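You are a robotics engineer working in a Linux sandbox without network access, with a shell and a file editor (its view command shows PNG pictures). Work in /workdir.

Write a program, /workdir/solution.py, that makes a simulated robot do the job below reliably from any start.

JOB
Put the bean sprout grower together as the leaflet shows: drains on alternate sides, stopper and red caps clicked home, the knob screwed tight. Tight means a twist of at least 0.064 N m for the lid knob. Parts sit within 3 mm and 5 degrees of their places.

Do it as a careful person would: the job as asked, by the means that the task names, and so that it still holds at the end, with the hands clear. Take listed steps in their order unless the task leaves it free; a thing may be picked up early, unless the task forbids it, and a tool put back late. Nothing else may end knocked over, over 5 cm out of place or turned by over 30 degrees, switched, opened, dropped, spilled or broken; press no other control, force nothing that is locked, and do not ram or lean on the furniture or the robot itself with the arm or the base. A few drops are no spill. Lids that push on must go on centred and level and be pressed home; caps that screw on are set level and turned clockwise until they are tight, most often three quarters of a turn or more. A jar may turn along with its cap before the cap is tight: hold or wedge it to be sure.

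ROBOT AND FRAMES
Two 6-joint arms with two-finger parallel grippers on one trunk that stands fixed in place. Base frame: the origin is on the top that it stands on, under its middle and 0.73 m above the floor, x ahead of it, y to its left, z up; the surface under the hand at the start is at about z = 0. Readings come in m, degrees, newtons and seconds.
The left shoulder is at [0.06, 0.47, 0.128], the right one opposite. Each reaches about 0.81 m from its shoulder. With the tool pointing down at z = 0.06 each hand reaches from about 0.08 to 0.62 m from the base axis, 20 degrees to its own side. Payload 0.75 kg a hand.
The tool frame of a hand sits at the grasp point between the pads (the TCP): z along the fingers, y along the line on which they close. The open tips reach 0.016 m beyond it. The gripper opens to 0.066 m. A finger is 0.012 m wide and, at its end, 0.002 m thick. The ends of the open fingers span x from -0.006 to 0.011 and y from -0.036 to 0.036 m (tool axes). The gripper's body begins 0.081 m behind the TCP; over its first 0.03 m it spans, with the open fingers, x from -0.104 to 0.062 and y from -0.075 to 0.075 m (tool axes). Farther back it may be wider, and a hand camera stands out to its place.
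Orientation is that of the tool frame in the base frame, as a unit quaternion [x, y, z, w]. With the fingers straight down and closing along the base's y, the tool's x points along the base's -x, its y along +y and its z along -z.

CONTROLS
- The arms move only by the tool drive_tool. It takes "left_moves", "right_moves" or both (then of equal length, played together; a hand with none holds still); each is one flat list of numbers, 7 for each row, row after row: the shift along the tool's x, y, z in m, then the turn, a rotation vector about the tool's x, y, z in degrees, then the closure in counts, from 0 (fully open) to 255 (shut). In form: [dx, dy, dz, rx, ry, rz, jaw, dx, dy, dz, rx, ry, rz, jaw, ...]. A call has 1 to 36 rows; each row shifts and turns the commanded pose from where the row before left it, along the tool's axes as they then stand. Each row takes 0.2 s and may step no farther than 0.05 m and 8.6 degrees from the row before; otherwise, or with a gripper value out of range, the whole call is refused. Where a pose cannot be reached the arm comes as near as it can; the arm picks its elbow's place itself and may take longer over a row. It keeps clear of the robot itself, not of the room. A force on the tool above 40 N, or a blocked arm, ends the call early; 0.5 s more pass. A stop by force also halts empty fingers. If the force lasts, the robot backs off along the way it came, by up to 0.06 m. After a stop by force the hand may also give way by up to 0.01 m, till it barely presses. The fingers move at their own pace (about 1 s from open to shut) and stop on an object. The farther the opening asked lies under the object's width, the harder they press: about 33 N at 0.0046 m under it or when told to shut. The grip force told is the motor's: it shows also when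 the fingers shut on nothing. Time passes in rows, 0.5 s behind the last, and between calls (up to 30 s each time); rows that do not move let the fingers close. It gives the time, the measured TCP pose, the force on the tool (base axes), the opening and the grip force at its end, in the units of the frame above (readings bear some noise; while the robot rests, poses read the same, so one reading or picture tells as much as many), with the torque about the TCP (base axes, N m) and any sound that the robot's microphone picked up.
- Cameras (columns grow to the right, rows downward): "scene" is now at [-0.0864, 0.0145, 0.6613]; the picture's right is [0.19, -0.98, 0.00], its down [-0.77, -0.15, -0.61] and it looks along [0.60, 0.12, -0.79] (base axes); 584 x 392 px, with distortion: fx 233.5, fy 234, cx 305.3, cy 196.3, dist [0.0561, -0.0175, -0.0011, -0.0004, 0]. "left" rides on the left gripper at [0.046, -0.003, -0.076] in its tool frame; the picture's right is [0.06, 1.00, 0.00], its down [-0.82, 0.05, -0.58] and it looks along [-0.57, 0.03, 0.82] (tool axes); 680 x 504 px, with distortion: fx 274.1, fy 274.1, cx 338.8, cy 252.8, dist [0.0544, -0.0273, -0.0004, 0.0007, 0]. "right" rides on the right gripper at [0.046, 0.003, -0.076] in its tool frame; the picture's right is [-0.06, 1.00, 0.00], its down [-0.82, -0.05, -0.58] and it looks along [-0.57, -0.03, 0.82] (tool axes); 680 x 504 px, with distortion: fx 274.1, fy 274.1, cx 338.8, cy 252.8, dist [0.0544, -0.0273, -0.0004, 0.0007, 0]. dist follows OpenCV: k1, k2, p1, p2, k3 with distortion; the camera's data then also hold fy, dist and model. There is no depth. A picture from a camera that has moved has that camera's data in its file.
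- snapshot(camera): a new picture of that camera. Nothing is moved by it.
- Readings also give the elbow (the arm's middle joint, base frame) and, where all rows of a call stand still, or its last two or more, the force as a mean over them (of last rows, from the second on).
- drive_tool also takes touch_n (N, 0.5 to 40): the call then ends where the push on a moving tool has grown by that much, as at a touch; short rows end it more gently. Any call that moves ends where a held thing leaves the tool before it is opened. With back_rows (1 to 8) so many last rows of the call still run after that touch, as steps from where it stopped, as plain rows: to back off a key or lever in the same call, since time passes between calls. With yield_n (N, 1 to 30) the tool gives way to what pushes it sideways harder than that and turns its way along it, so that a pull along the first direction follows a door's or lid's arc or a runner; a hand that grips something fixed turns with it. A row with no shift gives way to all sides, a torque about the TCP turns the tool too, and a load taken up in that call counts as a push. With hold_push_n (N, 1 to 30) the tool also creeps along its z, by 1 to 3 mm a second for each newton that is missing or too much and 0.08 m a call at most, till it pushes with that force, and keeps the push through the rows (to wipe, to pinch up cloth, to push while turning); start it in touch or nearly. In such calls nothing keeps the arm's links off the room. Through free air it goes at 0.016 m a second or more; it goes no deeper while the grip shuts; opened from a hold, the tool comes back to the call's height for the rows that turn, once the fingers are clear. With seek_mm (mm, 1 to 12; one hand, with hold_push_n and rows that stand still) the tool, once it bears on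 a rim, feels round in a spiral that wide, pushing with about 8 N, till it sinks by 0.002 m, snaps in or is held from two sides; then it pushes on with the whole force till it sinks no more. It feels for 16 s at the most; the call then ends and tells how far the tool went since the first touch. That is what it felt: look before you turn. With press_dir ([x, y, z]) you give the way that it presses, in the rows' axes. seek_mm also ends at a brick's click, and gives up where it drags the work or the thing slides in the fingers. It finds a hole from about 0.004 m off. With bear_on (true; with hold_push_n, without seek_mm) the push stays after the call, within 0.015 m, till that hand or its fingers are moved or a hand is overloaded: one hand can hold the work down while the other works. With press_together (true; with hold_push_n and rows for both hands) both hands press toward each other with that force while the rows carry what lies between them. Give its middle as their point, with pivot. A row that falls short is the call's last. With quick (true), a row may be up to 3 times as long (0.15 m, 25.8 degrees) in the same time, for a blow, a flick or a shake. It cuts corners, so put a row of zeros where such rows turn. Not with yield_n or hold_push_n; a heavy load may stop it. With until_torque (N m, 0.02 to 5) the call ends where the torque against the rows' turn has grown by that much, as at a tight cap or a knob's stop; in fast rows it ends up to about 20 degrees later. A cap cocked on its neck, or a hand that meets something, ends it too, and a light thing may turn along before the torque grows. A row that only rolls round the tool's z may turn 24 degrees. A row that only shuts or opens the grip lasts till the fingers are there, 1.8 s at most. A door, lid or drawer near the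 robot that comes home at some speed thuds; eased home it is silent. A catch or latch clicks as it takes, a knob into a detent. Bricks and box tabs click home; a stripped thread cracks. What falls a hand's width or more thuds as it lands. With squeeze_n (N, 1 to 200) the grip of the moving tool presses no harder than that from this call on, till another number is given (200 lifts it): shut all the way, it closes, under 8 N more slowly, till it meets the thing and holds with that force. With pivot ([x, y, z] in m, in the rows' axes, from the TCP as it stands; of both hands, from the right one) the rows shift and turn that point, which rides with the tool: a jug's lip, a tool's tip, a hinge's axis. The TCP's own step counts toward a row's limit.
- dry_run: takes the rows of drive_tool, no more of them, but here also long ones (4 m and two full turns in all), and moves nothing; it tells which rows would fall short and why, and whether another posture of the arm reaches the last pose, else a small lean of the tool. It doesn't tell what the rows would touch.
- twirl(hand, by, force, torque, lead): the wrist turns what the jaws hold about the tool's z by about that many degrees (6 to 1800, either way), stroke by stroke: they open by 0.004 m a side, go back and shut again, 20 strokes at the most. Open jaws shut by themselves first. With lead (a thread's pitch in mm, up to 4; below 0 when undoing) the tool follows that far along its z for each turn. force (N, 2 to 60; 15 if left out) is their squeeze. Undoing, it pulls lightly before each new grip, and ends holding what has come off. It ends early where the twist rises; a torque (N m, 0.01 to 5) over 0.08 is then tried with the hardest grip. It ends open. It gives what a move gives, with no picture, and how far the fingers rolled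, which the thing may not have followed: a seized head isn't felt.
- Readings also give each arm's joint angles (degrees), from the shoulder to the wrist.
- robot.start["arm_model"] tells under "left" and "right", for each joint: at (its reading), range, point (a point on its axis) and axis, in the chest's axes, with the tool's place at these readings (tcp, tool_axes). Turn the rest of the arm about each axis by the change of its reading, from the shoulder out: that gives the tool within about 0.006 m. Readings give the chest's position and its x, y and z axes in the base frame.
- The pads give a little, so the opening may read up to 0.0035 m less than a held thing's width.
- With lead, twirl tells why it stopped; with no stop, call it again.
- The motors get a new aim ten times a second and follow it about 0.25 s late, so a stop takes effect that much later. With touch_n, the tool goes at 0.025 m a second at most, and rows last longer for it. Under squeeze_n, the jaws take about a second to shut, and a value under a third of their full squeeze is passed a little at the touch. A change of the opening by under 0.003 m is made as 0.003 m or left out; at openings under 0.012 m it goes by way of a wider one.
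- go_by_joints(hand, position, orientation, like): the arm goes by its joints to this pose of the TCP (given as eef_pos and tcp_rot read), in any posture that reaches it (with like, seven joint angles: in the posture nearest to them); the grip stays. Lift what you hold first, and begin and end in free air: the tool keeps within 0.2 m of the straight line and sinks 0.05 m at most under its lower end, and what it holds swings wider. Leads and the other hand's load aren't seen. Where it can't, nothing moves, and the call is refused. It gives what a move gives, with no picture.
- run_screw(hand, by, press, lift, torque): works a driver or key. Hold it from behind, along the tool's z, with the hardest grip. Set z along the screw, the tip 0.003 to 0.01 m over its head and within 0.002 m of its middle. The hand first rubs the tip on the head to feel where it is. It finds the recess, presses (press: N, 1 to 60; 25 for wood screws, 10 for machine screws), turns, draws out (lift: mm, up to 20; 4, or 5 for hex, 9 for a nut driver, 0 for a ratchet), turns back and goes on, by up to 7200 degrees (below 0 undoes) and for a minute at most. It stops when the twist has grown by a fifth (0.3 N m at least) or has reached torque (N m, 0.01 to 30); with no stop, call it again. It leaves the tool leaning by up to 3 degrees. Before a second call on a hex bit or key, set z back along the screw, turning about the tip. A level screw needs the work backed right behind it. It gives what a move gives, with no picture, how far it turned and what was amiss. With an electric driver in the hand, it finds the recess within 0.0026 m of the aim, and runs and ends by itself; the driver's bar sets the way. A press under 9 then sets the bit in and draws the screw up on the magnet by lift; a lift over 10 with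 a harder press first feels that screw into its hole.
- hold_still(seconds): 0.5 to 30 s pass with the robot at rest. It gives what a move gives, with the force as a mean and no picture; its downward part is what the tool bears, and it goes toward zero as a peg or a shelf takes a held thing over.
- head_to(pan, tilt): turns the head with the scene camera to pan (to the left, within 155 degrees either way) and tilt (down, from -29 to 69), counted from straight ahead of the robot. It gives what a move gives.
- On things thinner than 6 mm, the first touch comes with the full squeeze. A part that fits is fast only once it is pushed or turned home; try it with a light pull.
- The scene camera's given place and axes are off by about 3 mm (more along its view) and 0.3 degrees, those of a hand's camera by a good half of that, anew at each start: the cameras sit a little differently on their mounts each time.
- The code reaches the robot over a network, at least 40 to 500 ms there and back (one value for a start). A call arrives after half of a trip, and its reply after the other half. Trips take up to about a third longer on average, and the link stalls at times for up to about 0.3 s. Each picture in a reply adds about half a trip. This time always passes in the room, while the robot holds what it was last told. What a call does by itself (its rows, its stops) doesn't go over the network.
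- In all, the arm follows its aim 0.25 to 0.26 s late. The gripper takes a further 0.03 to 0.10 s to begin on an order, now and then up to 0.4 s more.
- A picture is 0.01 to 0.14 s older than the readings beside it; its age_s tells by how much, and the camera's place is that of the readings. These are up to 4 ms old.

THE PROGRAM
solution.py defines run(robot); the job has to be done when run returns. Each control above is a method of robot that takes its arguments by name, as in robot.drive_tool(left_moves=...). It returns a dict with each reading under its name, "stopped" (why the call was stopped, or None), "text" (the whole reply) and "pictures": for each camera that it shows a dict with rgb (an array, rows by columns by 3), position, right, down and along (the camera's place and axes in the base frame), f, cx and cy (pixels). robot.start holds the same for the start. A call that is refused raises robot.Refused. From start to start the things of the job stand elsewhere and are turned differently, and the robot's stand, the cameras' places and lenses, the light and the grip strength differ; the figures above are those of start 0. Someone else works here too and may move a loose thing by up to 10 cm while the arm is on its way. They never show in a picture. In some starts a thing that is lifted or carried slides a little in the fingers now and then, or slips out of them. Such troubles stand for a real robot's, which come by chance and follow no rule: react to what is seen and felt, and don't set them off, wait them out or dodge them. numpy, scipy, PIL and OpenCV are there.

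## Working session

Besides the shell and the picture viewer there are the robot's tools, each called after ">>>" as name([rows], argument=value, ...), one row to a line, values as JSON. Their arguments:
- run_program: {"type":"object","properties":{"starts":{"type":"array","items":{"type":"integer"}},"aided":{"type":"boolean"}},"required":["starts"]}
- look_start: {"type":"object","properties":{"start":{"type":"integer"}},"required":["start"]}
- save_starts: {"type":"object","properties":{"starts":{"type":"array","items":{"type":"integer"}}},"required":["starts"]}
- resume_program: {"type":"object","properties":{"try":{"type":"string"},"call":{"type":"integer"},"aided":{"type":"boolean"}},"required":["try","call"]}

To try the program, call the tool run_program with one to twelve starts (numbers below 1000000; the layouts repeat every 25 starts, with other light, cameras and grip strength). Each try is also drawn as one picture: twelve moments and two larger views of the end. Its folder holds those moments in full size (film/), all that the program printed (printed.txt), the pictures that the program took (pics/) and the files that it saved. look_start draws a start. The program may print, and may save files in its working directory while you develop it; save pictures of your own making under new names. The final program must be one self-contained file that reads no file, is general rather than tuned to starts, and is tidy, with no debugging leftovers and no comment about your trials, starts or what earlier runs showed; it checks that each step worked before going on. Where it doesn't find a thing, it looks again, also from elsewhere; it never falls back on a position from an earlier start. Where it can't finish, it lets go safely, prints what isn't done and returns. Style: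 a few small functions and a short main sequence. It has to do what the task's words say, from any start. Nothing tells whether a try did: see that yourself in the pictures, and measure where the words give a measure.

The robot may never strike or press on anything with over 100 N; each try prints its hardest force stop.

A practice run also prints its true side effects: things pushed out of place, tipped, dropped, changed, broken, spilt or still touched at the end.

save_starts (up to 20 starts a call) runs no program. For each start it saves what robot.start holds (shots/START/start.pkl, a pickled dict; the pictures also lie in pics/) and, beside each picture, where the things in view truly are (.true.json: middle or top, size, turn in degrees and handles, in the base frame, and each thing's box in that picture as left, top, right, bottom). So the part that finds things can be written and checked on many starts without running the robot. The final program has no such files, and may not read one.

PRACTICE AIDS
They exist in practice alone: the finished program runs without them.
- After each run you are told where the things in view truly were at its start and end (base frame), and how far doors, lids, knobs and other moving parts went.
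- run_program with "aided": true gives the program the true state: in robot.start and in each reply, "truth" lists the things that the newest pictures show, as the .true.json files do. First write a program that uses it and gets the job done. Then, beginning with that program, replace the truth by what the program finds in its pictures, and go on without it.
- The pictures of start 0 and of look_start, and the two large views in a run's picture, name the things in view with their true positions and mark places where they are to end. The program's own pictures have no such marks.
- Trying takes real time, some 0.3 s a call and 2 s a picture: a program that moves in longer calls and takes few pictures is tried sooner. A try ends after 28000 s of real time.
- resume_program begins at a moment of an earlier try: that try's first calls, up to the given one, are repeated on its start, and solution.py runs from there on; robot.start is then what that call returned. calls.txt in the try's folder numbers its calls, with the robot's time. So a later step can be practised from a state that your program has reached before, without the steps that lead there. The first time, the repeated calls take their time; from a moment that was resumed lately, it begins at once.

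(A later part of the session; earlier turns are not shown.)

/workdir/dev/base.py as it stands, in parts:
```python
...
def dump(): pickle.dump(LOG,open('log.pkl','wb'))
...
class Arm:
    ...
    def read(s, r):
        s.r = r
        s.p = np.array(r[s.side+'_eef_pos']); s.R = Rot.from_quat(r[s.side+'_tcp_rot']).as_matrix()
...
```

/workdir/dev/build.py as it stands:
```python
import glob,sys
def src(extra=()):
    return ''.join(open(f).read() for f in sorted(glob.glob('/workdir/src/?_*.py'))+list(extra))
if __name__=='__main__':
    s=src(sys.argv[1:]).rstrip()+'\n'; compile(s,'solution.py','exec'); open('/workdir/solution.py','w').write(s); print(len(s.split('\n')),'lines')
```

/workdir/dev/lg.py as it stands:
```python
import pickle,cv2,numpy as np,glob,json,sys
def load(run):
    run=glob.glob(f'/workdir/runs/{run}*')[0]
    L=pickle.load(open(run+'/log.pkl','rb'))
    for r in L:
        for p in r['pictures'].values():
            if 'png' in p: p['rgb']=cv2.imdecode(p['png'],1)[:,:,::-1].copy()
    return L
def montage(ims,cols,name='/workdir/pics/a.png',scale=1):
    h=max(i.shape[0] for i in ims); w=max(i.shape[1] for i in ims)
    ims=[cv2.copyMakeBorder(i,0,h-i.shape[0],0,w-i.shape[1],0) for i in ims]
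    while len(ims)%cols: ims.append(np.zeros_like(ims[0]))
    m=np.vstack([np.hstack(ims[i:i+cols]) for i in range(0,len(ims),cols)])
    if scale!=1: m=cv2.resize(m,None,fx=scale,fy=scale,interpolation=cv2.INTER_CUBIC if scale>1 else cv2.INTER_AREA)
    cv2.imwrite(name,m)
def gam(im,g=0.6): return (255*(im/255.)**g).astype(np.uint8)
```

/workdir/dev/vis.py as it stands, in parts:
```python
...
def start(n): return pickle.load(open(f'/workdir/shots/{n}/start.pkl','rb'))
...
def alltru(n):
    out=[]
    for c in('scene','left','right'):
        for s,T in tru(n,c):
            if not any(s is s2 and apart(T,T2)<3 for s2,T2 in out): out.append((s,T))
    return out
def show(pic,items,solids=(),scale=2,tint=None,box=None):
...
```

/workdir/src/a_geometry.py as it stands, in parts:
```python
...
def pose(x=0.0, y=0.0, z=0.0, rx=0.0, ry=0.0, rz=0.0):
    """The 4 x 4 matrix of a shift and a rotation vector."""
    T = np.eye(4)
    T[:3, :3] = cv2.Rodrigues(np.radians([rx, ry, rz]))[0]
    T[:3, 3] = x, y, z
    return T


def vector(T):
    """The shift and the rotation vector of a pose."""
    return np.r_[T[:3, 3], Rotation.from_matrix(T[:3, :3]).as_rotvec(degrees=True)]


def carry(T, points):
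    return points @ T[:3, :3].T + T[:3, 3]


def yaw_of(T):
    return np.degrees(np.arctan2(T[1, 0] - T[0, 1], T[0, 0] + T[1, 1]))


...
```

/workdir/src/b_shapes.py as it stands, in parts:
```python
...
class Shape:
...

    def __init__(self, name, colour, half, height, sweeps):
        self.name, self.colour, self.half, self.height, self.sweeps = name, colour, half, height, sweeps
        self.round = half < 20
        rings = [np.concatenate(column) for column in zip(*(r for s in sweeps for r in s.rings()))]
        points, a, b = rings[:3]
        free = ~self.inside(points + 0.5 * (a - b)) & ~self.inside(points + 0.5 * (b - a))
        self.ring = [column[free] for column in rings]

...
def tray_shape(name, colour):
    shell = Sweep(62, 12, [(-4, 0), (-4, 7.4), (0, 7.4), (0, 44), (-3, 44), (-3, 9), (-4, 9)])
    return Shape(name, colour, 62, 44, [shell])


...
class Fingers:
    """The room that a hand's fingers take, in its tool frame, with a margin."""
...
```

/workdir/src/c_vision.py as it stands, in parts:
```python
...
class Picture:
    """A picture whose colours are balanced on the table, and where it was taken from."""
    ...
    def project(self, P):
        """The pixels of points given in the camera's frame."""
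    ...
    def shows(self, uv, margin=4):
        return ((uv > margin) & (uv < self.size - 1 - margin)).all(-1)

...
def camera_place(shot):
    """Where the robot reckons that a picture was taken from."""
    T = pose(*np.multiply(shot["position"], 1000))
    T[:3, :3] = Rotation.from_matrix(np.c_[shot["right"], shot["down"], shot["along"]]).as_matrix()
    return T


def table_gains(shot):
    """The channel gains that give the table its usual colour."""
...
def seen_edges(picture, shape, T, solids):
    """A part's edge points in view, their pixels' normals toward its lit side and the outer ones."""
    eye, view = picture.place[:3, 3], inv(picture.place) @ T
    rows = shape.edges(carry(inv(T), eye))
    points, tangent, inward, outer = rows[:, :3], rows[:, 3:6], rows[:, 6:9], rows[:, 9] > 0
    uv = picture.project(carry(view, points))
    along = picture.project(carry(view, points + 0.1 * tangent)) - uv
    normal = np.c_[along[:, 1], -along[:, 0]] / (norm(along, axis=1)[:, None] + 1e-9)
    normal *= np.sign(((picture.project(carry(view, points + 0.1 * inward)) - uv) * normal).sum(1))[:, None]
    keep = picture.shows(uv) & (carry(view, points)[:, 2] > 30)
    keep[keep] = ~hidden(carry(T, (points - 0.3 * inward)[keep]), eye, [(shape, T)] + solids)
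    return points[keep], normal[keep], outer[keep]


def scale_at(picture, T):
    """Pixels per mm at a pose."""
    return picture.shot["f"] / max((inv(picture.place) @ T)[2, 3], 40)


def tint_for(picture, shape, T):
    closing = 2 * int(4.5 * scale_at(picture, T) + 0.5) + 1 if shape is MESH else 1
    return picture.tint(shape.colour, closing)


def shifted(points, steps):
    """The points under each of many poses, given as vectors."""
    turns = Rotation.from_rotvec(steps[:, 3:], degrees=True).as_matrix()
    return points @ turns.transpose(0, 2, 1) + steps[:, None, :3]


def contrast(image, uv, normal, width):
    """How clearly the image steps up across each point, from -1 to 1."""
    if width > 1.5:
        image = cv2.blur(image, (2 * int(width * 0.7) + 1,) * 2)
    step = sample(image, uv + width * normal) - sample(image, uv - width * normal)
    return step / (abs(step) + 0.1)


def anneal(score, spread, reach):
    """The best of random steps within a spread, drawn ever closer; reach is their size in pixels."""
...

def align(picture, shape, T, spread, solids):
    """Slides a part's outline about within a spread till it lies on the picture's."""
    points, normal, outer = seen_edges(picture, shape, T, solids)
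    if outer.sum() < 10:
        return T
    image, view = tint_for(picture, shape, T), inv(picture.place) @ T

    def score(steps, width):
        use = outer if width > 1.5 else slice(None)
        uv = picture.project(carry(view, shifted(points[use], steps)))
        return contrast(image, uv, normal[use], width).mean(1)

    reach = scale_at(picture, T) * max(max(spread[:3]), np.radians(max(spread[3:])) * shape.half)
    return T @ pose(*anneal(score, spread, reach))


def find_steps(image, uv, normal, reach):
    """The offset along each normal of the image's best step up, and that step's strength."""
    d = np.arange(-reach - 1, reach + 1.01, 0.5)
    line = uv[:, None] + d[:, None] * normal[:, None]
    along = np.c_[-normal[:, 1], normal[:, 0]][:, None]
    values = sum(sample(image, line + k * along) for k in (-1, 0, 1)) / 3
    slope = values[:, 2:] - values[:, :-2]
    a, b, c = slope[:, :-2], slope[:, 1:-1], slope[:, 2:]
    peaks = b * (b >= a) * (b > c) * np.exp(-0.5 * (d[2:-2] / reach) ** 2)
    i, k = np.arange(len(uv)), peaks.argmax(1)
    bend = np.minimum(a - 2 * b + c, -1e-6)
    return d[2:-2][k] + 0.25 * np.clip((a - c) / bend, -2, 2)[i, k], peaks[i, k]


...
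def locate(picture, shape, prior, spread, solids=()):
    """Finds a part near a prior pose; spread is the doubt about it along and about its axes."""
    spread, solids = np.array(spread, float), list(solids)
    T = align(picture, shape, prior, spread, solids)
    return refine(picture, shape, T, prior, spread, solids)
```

View /workdir/pics/a.png

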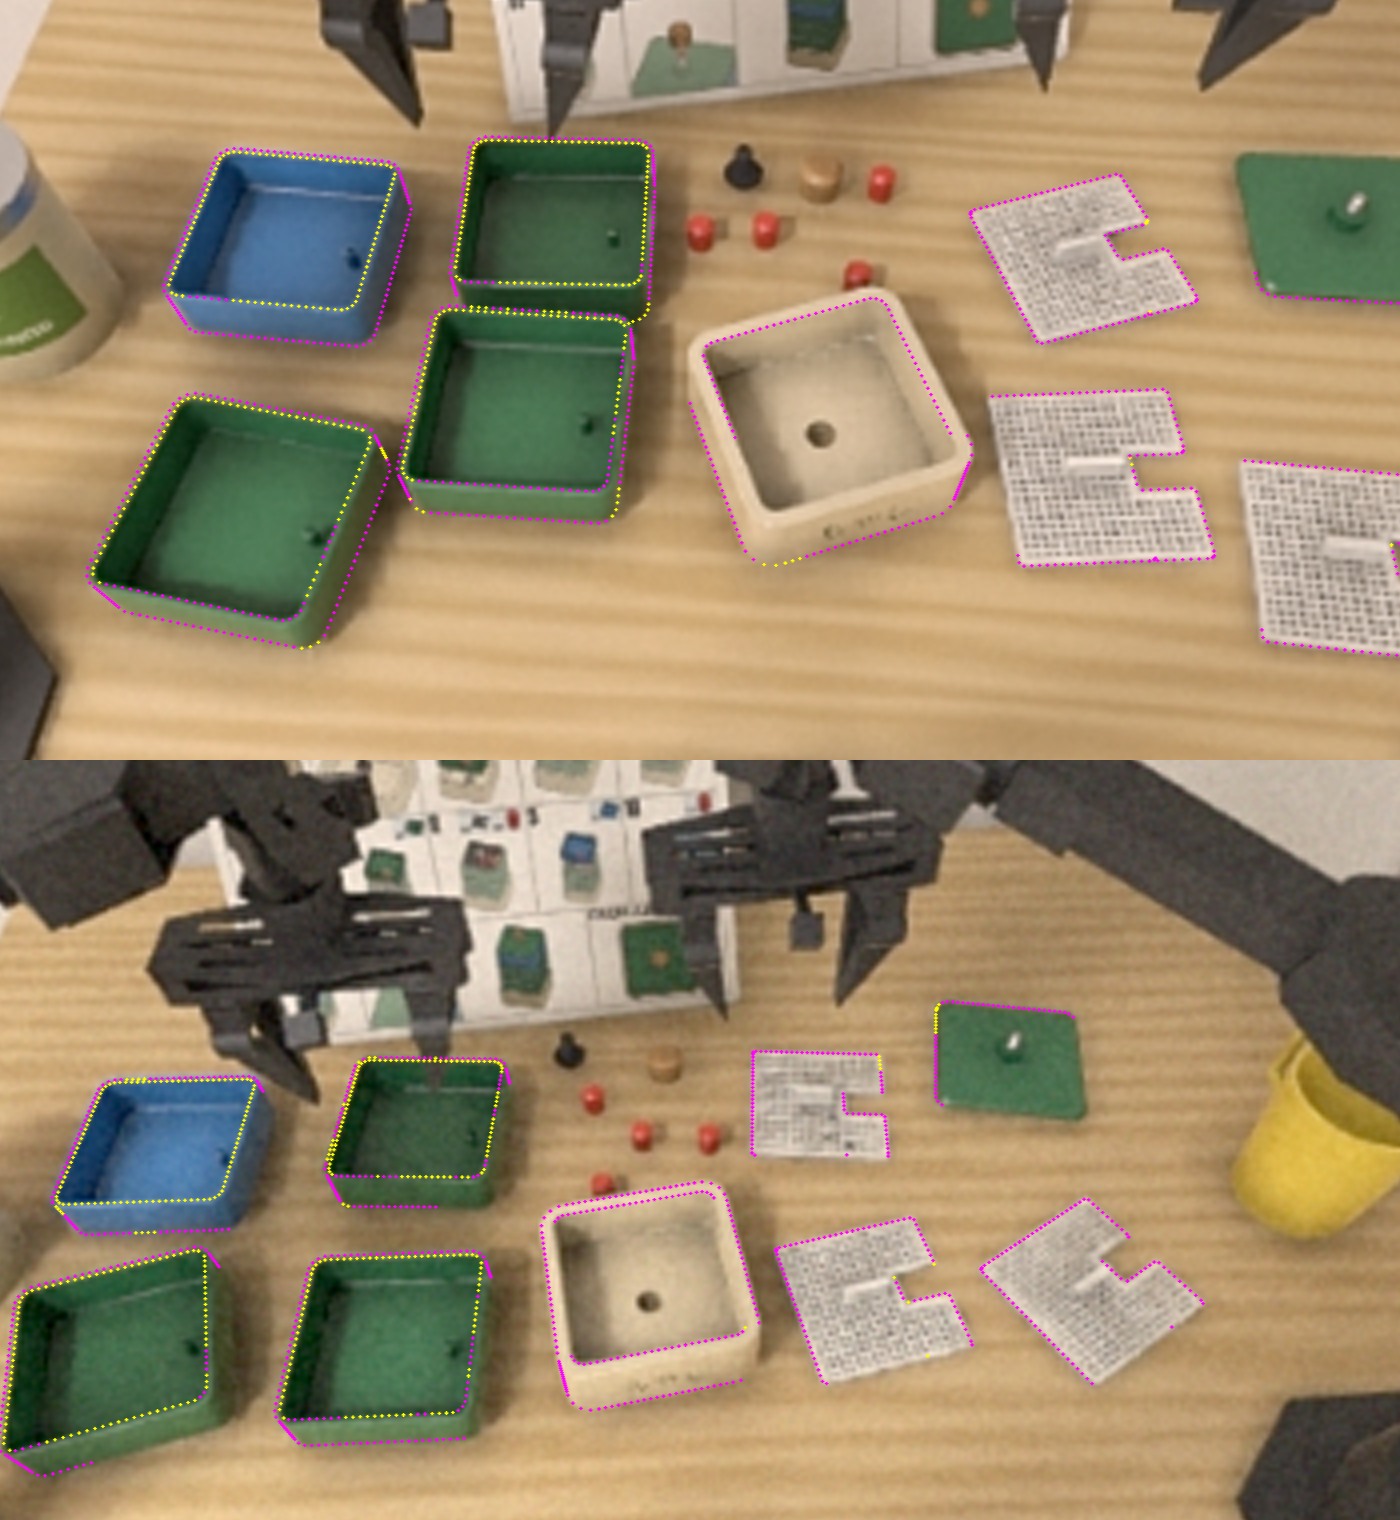

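```bash
cd /workdir/src
python3 - <<'EOF'
s=open('c_vision.py').read()
a=s.index('def align('); b=s.index('def find_steps')
s=s[:a]+'''def align(picture, parts, frame, spread, solids):
    """The move, within a spread about a frame, that lays the parts' outlines on the picture's."""
    outlines, reach = [], 0
    for shape, T in parts:
        points, normal, outer = seen_edges(picture, shape, T, solids)
        if outer.sum() >= 10:
            points = carry(inv(frame) @ T, points)
            outlines.append((tint_for(picture, shape, T), points, normal, outer))
            lever = np.radians(max(spread[3:])) * norm(points, axis=1).mean()
            reach = max(reach, scale_at(picture, T) * max(*spread[:3], lever))
    if not outlines:
        return np.eye(4)
    view = inv(picture.place) @ frame

    def score(steps, width):
        values = []
        for image, points, normal, outer in outlines:
            use = np.flatnonzero(outer)[::1 + outer.sum() * len(outlines) // 150] if width > 1.5 else slice(None)
            uv = picture.project(carry(view, shifted(points[use], steps)))
            values.append(contrast(image, uv, normal[use], width))
        return np.hstack(values).mean(1)

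    return frame @ pose(*anneal(score, spread, reach)) @ inv(frame)


'''+s[b:]
s=s.replace("T = align(picture, shape, prior, spread, solids)","T = align(picture, [(shape, prior)], prior, spread, solids) @ prior")
s=s.replace("""    keep = picture.shows(uv) & (carry(view, points)[:, 2] > 30)
""","""    keep = picture.shows(uv) & (carry(view, points)[:, 2] > 30)
    keep &= outer | (shape.rim * scale_at(picture, T) > 2.2)
""")
open('c_vision.py','w').write(s)
s=open('b_shapes.py').read()
s=s.replace("""half, height, sweeps):
        self.name, self.colour, self.half, self.height, self.sweeps = name, colour, half, height, sweeps
        self.round = half < 20""","""half, height, sweeps, rim=9):
        self.name, self.colour, self.half, self.height = name, colour, half, height
        self.sweeps, self.rim, self.round = sweeps, rim, half < 20""").replace("62, 44, [shell])","62, 44, [shell], rim=3)")
open('b_shapes.py','w').write(s)
EOF
cat > d_kinematics.py <<'EOF'
# ---------------------------------------------------------------- kinematics and calibration

SHOULDERS = {"left": np.array([60, 470, 128.0]), "right": np.array([60, -470, 128.0])}
UPPER_ARM, FOREARM, HAND = np.array([60, 0, 300.0]), 300.0, 200.0
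TOOL_AXES = np.array([[0, 0, 1.0], [0, 1, 0], [-1, 0, 0]])


def spin(axis, angle):
    c, s = np.cos(np.radians(angle)), np.sin(np.radians(angle))
    i, j = (axis + 1) % 3, (axis + 2) % 3
    R = np.eye(3)
    R[i, i], R[i, j], R[j, i], R[j, j] = c, -s, s, c
    return R


def forward(side, joints):
    """The tool's pose at these joint angles."""
    R = spin(2, joints[0]) @ spin(1, joints[1])
    elbow = SHOULDERS[side] + R @ UPPER_ARM
    R = R @ spin(1, joints[2] - 90)
    wrist = elbow + FOREARM * R[:, 0]
    R = R @ spin(0, joints[3]) @ spin(1, joints[4]) @ spin(0, joints[5])
    T = np.eye(4)
    T[:3, :3], T[:3, 3] = R @ TOOL_AXES, wrist + HAND * R[:, 0]
    return T


def backward(side, T):
    """The joint angles, with the elbow up, that bring the tool to a pose or as near as can be."""
    w = T[:3, 3] - HAND * T[:3, 2] - SHOULDERS[side]
    upper, span, crook = norm(UPPER_ARM), norm(w), np.arctan2(UPPER_ARM[0], UPPER_ARM[2])
    lift = np.arccos(np.clip((upper ** 2 + span ** 2 - FOREARM ** 2) / (2 * upper * span), -1, 1))
    bend = np.arccos(np.clip((upper ** 2 + FOREARM ** 2 - span ** 2) / (2 * upper * FOREARM), -1, 1))
    waist, shoulder, elbow = np.degrees([np.arctan2(w[1], w[0]),
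                                         np.arctan2(norm(w[:2]), w[2]) - lift - crook,
                                         np.pi - bend + crook])
    M = (spin(2, waist) @ spin(1, shoulder + elbow - 90)).T @ T[:3, :3] @ TOOL_AXES.T
    wrist = np.arctan2(M[1, 0], -M[2, 0]), np.arccos(np.clip(M[0, 0], -1, 1)), np.arctan2(M[0, 1], M[0, 2])
    return np.r_[waist, shoulder, elbow, np.degrees(wrist)]


def tool_reading(reply, side):
    T = pose(*np.multiply(reply[side + "_eef_pos"], 1000))
    T[:3, :3] = Rotation.from_quat(reply[side + "_tcp_rot"]).as_matrix()
    return T


class Camera:
    """The scene camera, which truly sits a little off its given place."""
    doubt = np.array([4, 4, 6, 0.4, 0.4, 0.4])

    def __init__(self, robot, name):
        self.robot, self.name = robot, name
        self.gains = table_gains(robot.start["pictures"][name])
        self.errors = np.zeros(len(self.doubt))

    def true_place(self, given, errors):
        return given @ pose(*errors)

    def picture(self, shot=None):
        shot = shot or self.robot.snapshot(camera=self.name)["pictures"][self.name]
        return Picture(shot, self.true_place(camera_place(shot), self.errors), self.gains)


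class HandCamera(Camera):
    """A hand's camera. Its errors are the arm's: of the joints, of the base and of the tool."""
    doubt = np.array([3, 3, 3, 3, 3, 3, 6, 6, 6, 2, 2, 2, 0.2, 0.2, 0.2])

    def __init__(self, robot, name):
        super().__init__(robot, name)
        self.mount = inv(tool_reading(robot.start, name)) @ camera_place(robot.start["pictures"][name])

    def true_place(self, given, errors):
        joints = backward(self.name, given @ inv(self.mount)) + errors[:6]
        return pose(*errors[6:9]) @ forward(self.name, joints) @ pose(*errors[9:]) @ self.mount

    def true_tool(self, joints):
        """Where the fingers truly are when the joints read so."""
        return pose(*self.errors[6:9]) @ forward(self.name, joints + self.errors[:6])

    def joints_for(self, T):
        return backward(self.name, pose(*-self.errors[6:9]) @ T) - self.errors[:6]


class Part:
    def __init__(self, shape, T):
        self.shape, self.T = shape, T


class Sighting:
    """A part on the table as one picture shows it, for the calibration."""

    def __init__(self, camera, picture, part, fit):
        self.camera, self.part, self.given = camera, part, camera_place(picture.shot)
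        self.view = inv(picture.place) @ fit.T
        floor = np.diag([0.6, 0.6, 0.8, 0.4, 0.4, 0.25]) ** 2
        self.weight = inv(np.linalg.cholesky(4 * fit.cov + floor))


def calibrate(sightings):
    """Adjusts the cameras' errors and the parts' places on the table till the sightings agree."""
    cameras = list(dict.fromkeys(s.camera for s in sightings))
    parts = list(dict.fromkeys(s.part for s in sightings))
    starts = [c.errors for c in cameras] + [np.r_[p.T[:2, 3], yaw_of(p.T)] for p in parts]
    cuts = np.cumsum([len(values) for values in starts])[:-1]

    def misses(x):
        values = dict(zip(cameras + parts, np.split(x, cuts)))
        back = {p: inv(pose(*values[p][:2], rz=values[p][2])) for p in parts}
        places, out = {}, [values[c] / c.doubt for c in cameras]
        for s in sightings:
            key = s.given.tobytes()
            if key not in places:
                places[key] = s.camera.true_place(s.given, values[s.camera])
            miss = s.weight @ vector(back[s.part] @ places[key] @ s.view)
            out.append(miss / (1 + miss @ miss / 16) ** 0.25)
        return np.concatenate(out)

    found = np.split(least_squares(misses, np.concatenate(starts), max_nfev=8, ftol=1e-3).x, cuts)
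    for camera, errors in zip(cameras, found):
        camera.errors = errors
    for part, (x, y, yaw) in zip(parts, found[len(cameras):]):
        part.T = pose(x, y, rz=yaw)


def sight_parts(camera, picture, parts, spread, solids):
    """Sightings of the square parts, in a picture whose place is in doubt by a spread."""
    square = [p for p in parts if not p.shape.round]
    move = align(picture, [(p.shape, p.T) for p in square], picture.place, np.array(spread), solids)
    picture.place = inv(move) @ picture.place
    solids = [(shape, inv(move) @ T) for shape, T in solids]
    for part in square:
        others = solids + [(p.shape, p.T) for p in square if p is not part]
        fit = locate(picture, part.shape, part.T, (4, 4, 4, 2, 2, 2), others)
        if fit.share > 0.6 and fit.count > 50:
            yield Sighting(camera, picture, part, fit)


EOF
cd ../dev; cat >> vis.py <<'EOF'
class Fake:
    def __init__(s,start): s.start=start
def own(cam,pic,w=66): return [(Fingers(w),pic.place@inv(cam.mount))]
def replay(run):
    L=load(run); out=[]; last={}
    for i,r in enumerate(L):
        for k in('left_grip_width','right_grip_width'):
            if k in r: last[k]=r[k]*1000
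        for c,p in r['pictures'].items(): out.append((i,c,p,last.get(c+'_grip_width'),r['tag']))
    return L,out
EOF
cat > v2.py <<'EOF'
from vis import *
L,P=replay('005'); rb=Fake(L[0]); cams={'scene':Camera(rb,'scene'),'left':HandCamera(rb,'left'),'right':HandCamera(rb,'right')}
parts=[Part(s,T) for s,T in alltru(4)]; S=[]; cnt={}; pics=[]
for i,c,p,w,tag in P:
    if 'leaf' in tag: continue
    t0=time.time(); cam=cams[c]; pic=cam.picture(p); n=cnt[c]=cnt.get(c,0)+1; pl=pic.place
    sp=(4,4,6,.4,.4,.4) if c=='scene' else (7,7,7,3,3,3) if n<4 else (4,4,4,1,1,1)
    new=list(sight_parts(cam,pic,parts,sp,[] if c=='scene' else own(cam,pic,w))); S+=new; t1=time.time()
    if n<6 or i>56: calibrate(S)
    print(i,c,tag,len(new),vector(inv(pl)@pic.place),round(t1-t0,1),round(time.time()-t1,1)); pics.append((i,c,pic,w,new))
calibrate(S)
for c in cams.values(): print(c.errors)
for p,(s,T) in zip(parts,alltru(4)):
    if not s.round: print(s.name,vector(inv(T)@p.T))
ims=[]
for i,c,pic,w,new in pics:
    for s in new: print(i,c,s.part.shape.name,vector(inv(s.part.T)@s.camera.true_place(s.given,s.camera.errors)@s.view),np.sqrt(np.diag(inv(s.weight.T@s.weight))))
    if i in(3,9,11,13,20,24,38,44,48): ims.append(show(pic,[(s.part.shape,pic.place@s.view) for s in new],own(cams[c],pic,w),scale=1.4,box=(80,0,560,300)))
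montage(ims,3)
pickle.dump(({k:c.errors for k,c in cams.items()},[p.T for p in parts]),open('cal5.pkl','wb'))
EOF
python3 v2.py
```

```text
0 scene start 9 [ 3.5   0.68 -3.63 -0.29 -0.07 -0.03] 0.6 0.2
0 right start 4 [0.31 4.47 0.28 1.06 2.08 0.95] 0.6 0.6
0 left start 6 [ 9.43  9.05 -3.63  4.04 -2.67  2.3 ] 0.6 1.2
3 left snap left tray 2 [-1.25  2.72  1.41  0.15  0.31  0.01] 0.5 0.7
5 left snap left tray 6 [ 2.4  -0.93 -0.68  0.15 -0.51 -0.32] 0.8 0.7
7 left snap left tray 5 [-0.38 -0.28 -2.19  0.23 -0.04 -0.14] 0.6 0.6
9 left snap left tray 1 [-2.71 -0.4  -1.49 -0.55  0.17  0.18] 0.4 0.6
11 left snap left tray 1 [ 1.43  1.15  1.47  0.33 -0.58  0.25] 0.3 0.0
13 left snap left blue 1 [-1.1  -1.45  0.65 -0.77  0.05  0.54] 0.2 0.0
15 left snap left blue 5 [ 1.84  0.31 -0.54  0.17 -0.23 -0.04] 0.6 0.0
17 left snap left blue 1 [-1.58 -0.19  0.44 -0.24  0.26  0.14] 0.3 0.0
20 left snap left basin 3 [-1.19  1.01 -0.92  0.25 -0.05 -0.04] 0.5 0.0
22 left snap left basin 5 [-0.47  2.65 -0.02  0.23 -0.16 -0.05] 0.4 0.0
24 left snap left basin 1 [-1.55  2.33 -0.45  0.36 -0.06 -0.09] 0.5 0.0
27 left snap left stopper 0 [-0.6  -1.62  1.99 -0.57 -0.25  0.3 ] 0.2 0.0
29 left snap left stopper 0 [ 1.39  3.9   3.1  -0.89 -0.62  1.87] 0.3 0.0
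38 right snap right mesh 2 [-3.16  0.74  1.48  0.25  0.24  0.4 ] 0.3 1.5
40 right snap right mesh 4 [ 1.18 -1.31  0.25 -0.69  0.41  0.71] 0.6 1.5
42 right snap right mesh 6 [-0.5   1.37  1.24 -0.2   0.44 -0.3 ] 0.7 1.6
44 right snap right mesh 2 [-1.66  0.88  0.74  0.04  0.14 -0.09] 0.3 1.3
46 right snap right mesh 1 [-2.1   0.03  0.96  0.06  0.15 -0.34] 0.3 0.0
48 right snap right lid 1 [ 1.44 -0.2  -0.58 -0.36 -0.3  -0.06] 0.3 0.0
50 right snap right lid 1 [ 1.46 -1.    0.63 -0.68 -0.29  0.05] 0.4 0.0
52 right snap right lid 1 [ 1.44  1.44  0.99  0.09 -0.21 -0.11] 0.3 0.0
55 right snap right knob 1 [-0.73  1.61  6.73 -0.01 -2.07  1.29] 0.3 0.0
57 right snap right knob 0 [ 2.39  4.27  0.07  2.    0.82 -1.72] 0.3 1.5
59 right snap right cap 1 [0.34 5.32 0.15 0.42 0.   0.92] 0.5 2.6
69 scene scene 9 [ 0.15 -0.8   2.41  0.06  0.04  0.1 ] 0.5 4.1
[-0.13  2.12 -5.15 -0.03  0.02 -0.05]
[ 1.53 -0.41 -0.22 -4.43  2.26  3.7   6.4   6.61 -1.85  0.35 -0.84 -3.46  0.22  0.04  0.02]
[-1.22 -0.11  0.09  3.37 -0.43 -0.97  2.74 -2.1  -0.01 -2.04  1.13 -0.19 -0.27 -0.29 -0.  ]
basin [-3.8   1.82  0.    0.    0.    0.39]
green tray [-3.2   2.11  0.    0.    0.    0.29]
mesh [-1.9   3.92  0.    0.    0.    0.53]
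green tray [-3.23  2.44  0.    0.    0.    0.43]
mesh [-1.78  3.4   0.    0.    0.   -0.44]
green tray [-5.57 -1.25  0.    0.    0.    1.35]
mesh [-0.32  5.47  0.    0.    0.    0.31]
blue tray [-3.85  1.83  0.    0.    0.   -0.21]
lid [ 1.52  3.75  0.    0.    0.   -0.07]
0 scene basin [-0.52  1.4  -3.47  0.19  1.3   0.16] [1.04 1.82 2.72 0.97 1.07 0.62]
0 scene green tray [-0.25 -0.27  1.61  0.37 -0.61 -0.33] [2.18 2.97 6.19 2.61 2.47 1.19]
0 scene mesh [-0.93 -1.63  2.77 -0.26 -0.48 -0.21] [1.46 3.44 5.88 1.44 1.87 0.84]
0 scene green tray [ 0.17 -0.76  2.07 -0.52  0.71  0.31] [2.82 3.6  5.71 2.02 2.05 1.37]
0 scene mesh [-0.44 -2.04  3.32  0.07  0.12  0.31] [1.62 4.1  5.45 1.23 1.55 0.85]
0 scene green tray [ 2.48  2.89  2.67  0.4   1.07 -1.75] [1.64 4.82 5.76 1.94 1.95 1.36]
0 scene mesh [-2.1  -2.76  3.93 -0.3  -0.45 -0.1 ] [1.98 4.33 5.61 1.29 1.59 0.95]
0 scene blue tray [ 1.71 -1.42  1.62  0.62 -0.17 -0.16] [2.91 4.37 5.39 1.52 1.57 1.2 ]
0 scene lid [-2.87 -1.11  2.34 -0.28  0.02  0.18] [4.97 2.83 5.39 1.37 1.17 1.11]
0 right basin [ 1.53  0.97  0.32 -0.75 -0.82 -0.23] [1.1  1.12 1.59 1.06 1.04 0.34]
0 right mesh [-0.14  0.43  2.07 -1.88  0.97 -0.4 ] [0.91 0.68 2.63 2.41 2.32 0.53]
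0 right mesh [ 2.26  0.61 -1.87  0.37  1.84  0.17] [1.67 0.79 2.21 0.86 0.62 0.42]
0 right mesh [ 0.6   0.53 -1.87 -0.05 -0.13 -0.21] [1.04 1.07 2.75 0.96 1.26 0.43]
0 left basin [ 0.42  0.08 -1.93  0.46  0.19  0.18] [0.91 0.74 1.17 0.66 0.6  0.4 ]
0 left green tray [ 1.14 -2.16  2.15 -2.94 -1.16  0.31] [2.2  0.73 1.82 0.8  3.64 0.34]
0 left mesh [-0.08 -0.39  1.25  0.06  1.96  0.15] [1.97 0.63 2.1  1.03 0.77 0.39]
0 left green tray [ 0.88 -0.89 -0.43 -0.45 -0.45  0.43] [1.66 0.86 2.39 0.89 1.01 0.49]
0 left green tray [ 2.68  3.1   0.43 -0.81 -0.13 -0.78] [0.89 1.56 3.02 1.44 1.13 0.48]
0 left blue tray [ 0.53 -0.72  1.63 -0.5  -0.12  0.19] [1.67 1.44 2.86 1.38 1.45 0.63]
3 left green tray [-0.28  0.32  0.72  0.23 -0.72 -0.19] [2.49 1.82 5.91 1.39 1.4  0.53]
3 left green tray [ 0.13  0.06 -0.17  0.69  0.29  0.03] [0.63 0.63 0.87 0.52 0.68 0.29]
5 left basin [ 1.48  0.07 -1.46  0.34  0.23  0.15] [1.62 0.77 0.95 0.46 0.44 0.46]
5 left green tray [ 1.75 -0.21 -2.1   0.24 -0.39 -0.53] [1.54 0.69 1.37 0.6  0.85 0.48]
5 left green tray [-0.37 -0.52  0.39 -0.39  0.18 -0.1 ] [0.72 0.67 0.91 0.79 0.83 0.4 ]
5 left mesh [3.27 0.2  0.39 0.29 1.53 1.81] [6.15 2.71 1.83 0.61 0.69 1.11]
5 left mesh [-0.05 -2.12  2.05  0.79  2.03  1.83] [5.39 1.13 1.79 0.66 0.63 0.85]
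5 left lid [-0.08  0.49 -1.94  0.66 -1.04  1.07] [6.92 1.75 2.   0.65 0.6  1.09]
7 left basin [ 2.13  0.54 -2.06  0.48  0.82  0.4 ] [4.48 1.29 1.22 0.56 0.57 0.77]
7 left green tray [ 0.05 -0.21  0.02 -0.05  0.06 -0.25] [0.65 0.64 0.85 0.6  0.44 0.35]
7 left mesh [ 0.14 -2.12  2.13  0.63  1.84  1.56] [6.88 1.67 1.74 0.96 1.04 1.63]
7 left blue tray [-1.03  0.26  1.74  1.14  0.43  0.31] [2.37 1.71 2.27 0.62 0.91 0.61]
7 left lid [-0.79 -0.6  -1.95  1.21 -0.52  2.37] [7.23 2.35 1.68 0.8  0.88 1.62]
9 left green tray [-0.25  0.17 -0.39  0.45  0.07 -0.09] [0.62 0.63 0.83 0.42 0.5  0.31]
11 left green tray [ 0.04 -0.1   0.31  0.29 -0.05  0.14] [0.63 0.63 0.85 0.62 0.52 0.3 ]
13 left blue tray [-0.27 -0.01  2.02  0.37  0.14  0.16] [0.63 0.63 0.86 0.52 0.64 0.29]
15 left mesh [ 2.46 -0.24 -1.04  2.06  2.15 -0.58] [7.63 1.32 2.62 2.53 1.02 0.83]
15 left mesh [3.71 0.22 0.98 0.65 1.67 1.15] [6.94 1.38 1.71 0.83 0.84 0.92]
15 left green tray [ 2.87  3.87  0.77  0.21 -0.1  -0.92] [0.95 0.64 0.92 0.55 0.49 0.39]
15 left mesh [ 1.31 -0.24  2.2   0.36  1.56  0.08] [5.86 0.93 1.78 0.8  0.72 0.79]
15 left lid [-0.94 -0.87 -1.25  1.03 -0.8   0.99] [6.55 3.28 1.84 0.68 0.72 1.52]
17 left blue tray [-0.51  0.36  1.03  0.87 -0.01  0.02] [0.63 0.64 0.85 0.43 0.5  0.33]
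20 left basin [-0.39 -0.04 -1.18  0.5  -0.04  0.  ] [0.67 0.63 0.82 0.5  0.68 0.3 ]
20 left green tray [ 0.44  0.4  -1.53  0.42 -0.35  0.11] [2.62 1.46 5.26 1.06 1.2  0.57]
20 left mesh [0.05 0.   0.11 0.7  1.88 0.23] [2.22 0.69 2.67 1.39 1.32 0.39]
22 left basin [-0.68 -0.16 -1.17  0.62  0.23  0.09] [0.69 0.72 0.88 0.78 0.61 0.3 ]
22 left mesh [ 1.   -0.4  -0.11  0.32  1.96  0.13] [1.74 0.65 1.59 0.72 0.6  0.42]
22 left mesh [ 3.35  1.14 -1.18  0.84  1.46  1.36] [3.42 1.79 2.09 0.58 0.55 0.56]
22 left mesh [ 0.88  1.41 -0.32  0.38  1.23  0.31] [3.01 1.82 2.59 0.65 0.7  0.48]
22 left lid [ 0.01  2.75 -1.88  0.33 -0.88  0.79] [4.56 0.69 2.15 0.64 0.56 0.66]
24 left basin [-0.45 -0.22 -0.65  0.24  0.01 -0.06] [0.62 0.62 0.82 0.42 0.47 0.33]
38 right mesh [-0.45 -0.36  0.42  0.23 -0.08 -0.13] [0.65 0.61 0.95 0.53 0.91 0.29]
38 right lid [ 1.08  1.33 -0.77  0.05 -0.05 -0.12] [1.15 1.52 1.43 0.48 0.5  0.41]
40 right basin [-0.4   0.95 -0.37 -0.44  0.04 -0.3 ] [1.72 0.98 0.91 0.43 0.42 0.53]
40 right mesh [-2.38  0.07  0.88 -0.35 -1.89 -0.32] [1.94 0.7  1.52 0.58 0.53 0.4 ]
40 right mesh [ 0.55 -0.15  0.09 -0.44 -0.25 -0.05] [0.66 0.63 0.99 0.75 0.63 0.34]
40 right green tray [-0.9  -2.36  0.39 -0.32  0.09  1.72] [4.77 1.88 1.78 0.68 1.08 0.94]
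42 right green tray [ 1.16  2.27  1.79  1.93  0.25 -0.16] [7.51 2.85 1.89 1.38 1.   2.59]
42 right mesh [-2.24 -0.36  1.27 -0.52 -2.2  -0.09] [3.54 0.78 1.39 0.67 0.61 0.46]
42 right green tray [ 0.91  1.94  0.46  0.79  0.68 -0.12] [7.5  0.9  1.47 2.03 1.36 1.27]
42 right mesh [-1.67  0.11 -1.   -0.58 -0.85  0.14] [0.75 0.62 0.97 0.52 0.5  0.33]
42 right green tray [ 3.8  -2.9  -0.76  0.73 -0.21  1.02] [6.33 2.05 1.26 0.78 0.9  1.35]
42 right blue tray [ 2.38 -0.13 -0.11  0.11 -1.44 -2.06] [7.58 1.77 1.65 0.99 1.16 1.24]
44 right mesh [-0.27 -0.24  0.07  0.23  0.06 -0.08] [0.62 0.67 0.91 0.44 0.49 0.32]
44 right lid [ 2.49  3.66 -1.38  0.5  -0.38 -0.09] [1.58 2.2  1.22 0.54 0.53 0.71]
46 right mesh [-0.65  0.8   0.44  0.47 -0.41 -0.13] [0.62 0.62 0.96 0.72 0.59 0.3 ]
48 right lid [-0.09 -0.64 -1.44  0.34 -0.14 -0.1 ] [0.63 0.62 1.08 0.63 0.82 0.32]
50 right lid [ 0.16 -0.47 -0.95  0.05 -0.15  0.02] [0.63 0.72 0.96 0.45 0.5  0.29]
52 right lid [ 0.59 -0.2  -0.92  0.14 -0.18 -0.04] [0.62 0.75 0.92 0.45 0.48 0.31]
55 right blue tray [  2.89 -23.6    8.84  -0.15  -8.13   1.97] [7.87 3.19 1.   0.59 0.45 3.8 ]
59 right green tray [-5.24 -2.9  -0.24  0.22  0.44  1.68] [1.05 0.7  0.92 0.48 0.54 0.53]
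69 scene basin [-0.44  1.52 -4.16  0.15  1.33  0.22] [1.12 1.82 2.76 0.97 1.12 0.62]
69 scene green tray [ 0.13 -0.77  1.8   0.05  0.38 -0.08] [2.09 2.97 6.16 2.59 2.46 1.15]
69 scene mesh [-0.33 -1.33  1.92 -0.24 -0.66 -0.17] [1.41 3.4  5.9  1.53 1.97 0.87]
69 scene green tray [ 0.86 -0.84  1.87  0.16  0.17 -0.01] [2.87 3.42 5.68 1.86 1.97 1.25]
69 scene mesh [-0.2  -1.41  2.53  0.42 -0.43  0.24] [1.56 4.04 5.54 1.28 1.6  0.85]
69 scene green tray [-7.84 -4.02  0.32  0.01 -0.74  1.56] [1.64 4.83 5.73 1.9  1.91 1.29]
69 scene mesh [-0.9  -1.11  2.07  0.18 -0.35  0.11] [1.99 4.3  5.75 1.37 1.67 0.96]
69 scene blue tray [ 1.63 -1.34  0.93  0.18  0.07  0.07] [2.9  4.36 5.36 1.48 1.55 1.15]
69 scene lid [-1.03 -0.33  0.6  -0.13 -0.19  0.37] [4.95 2.82 5.47 1.48 1.24 1.17]
```

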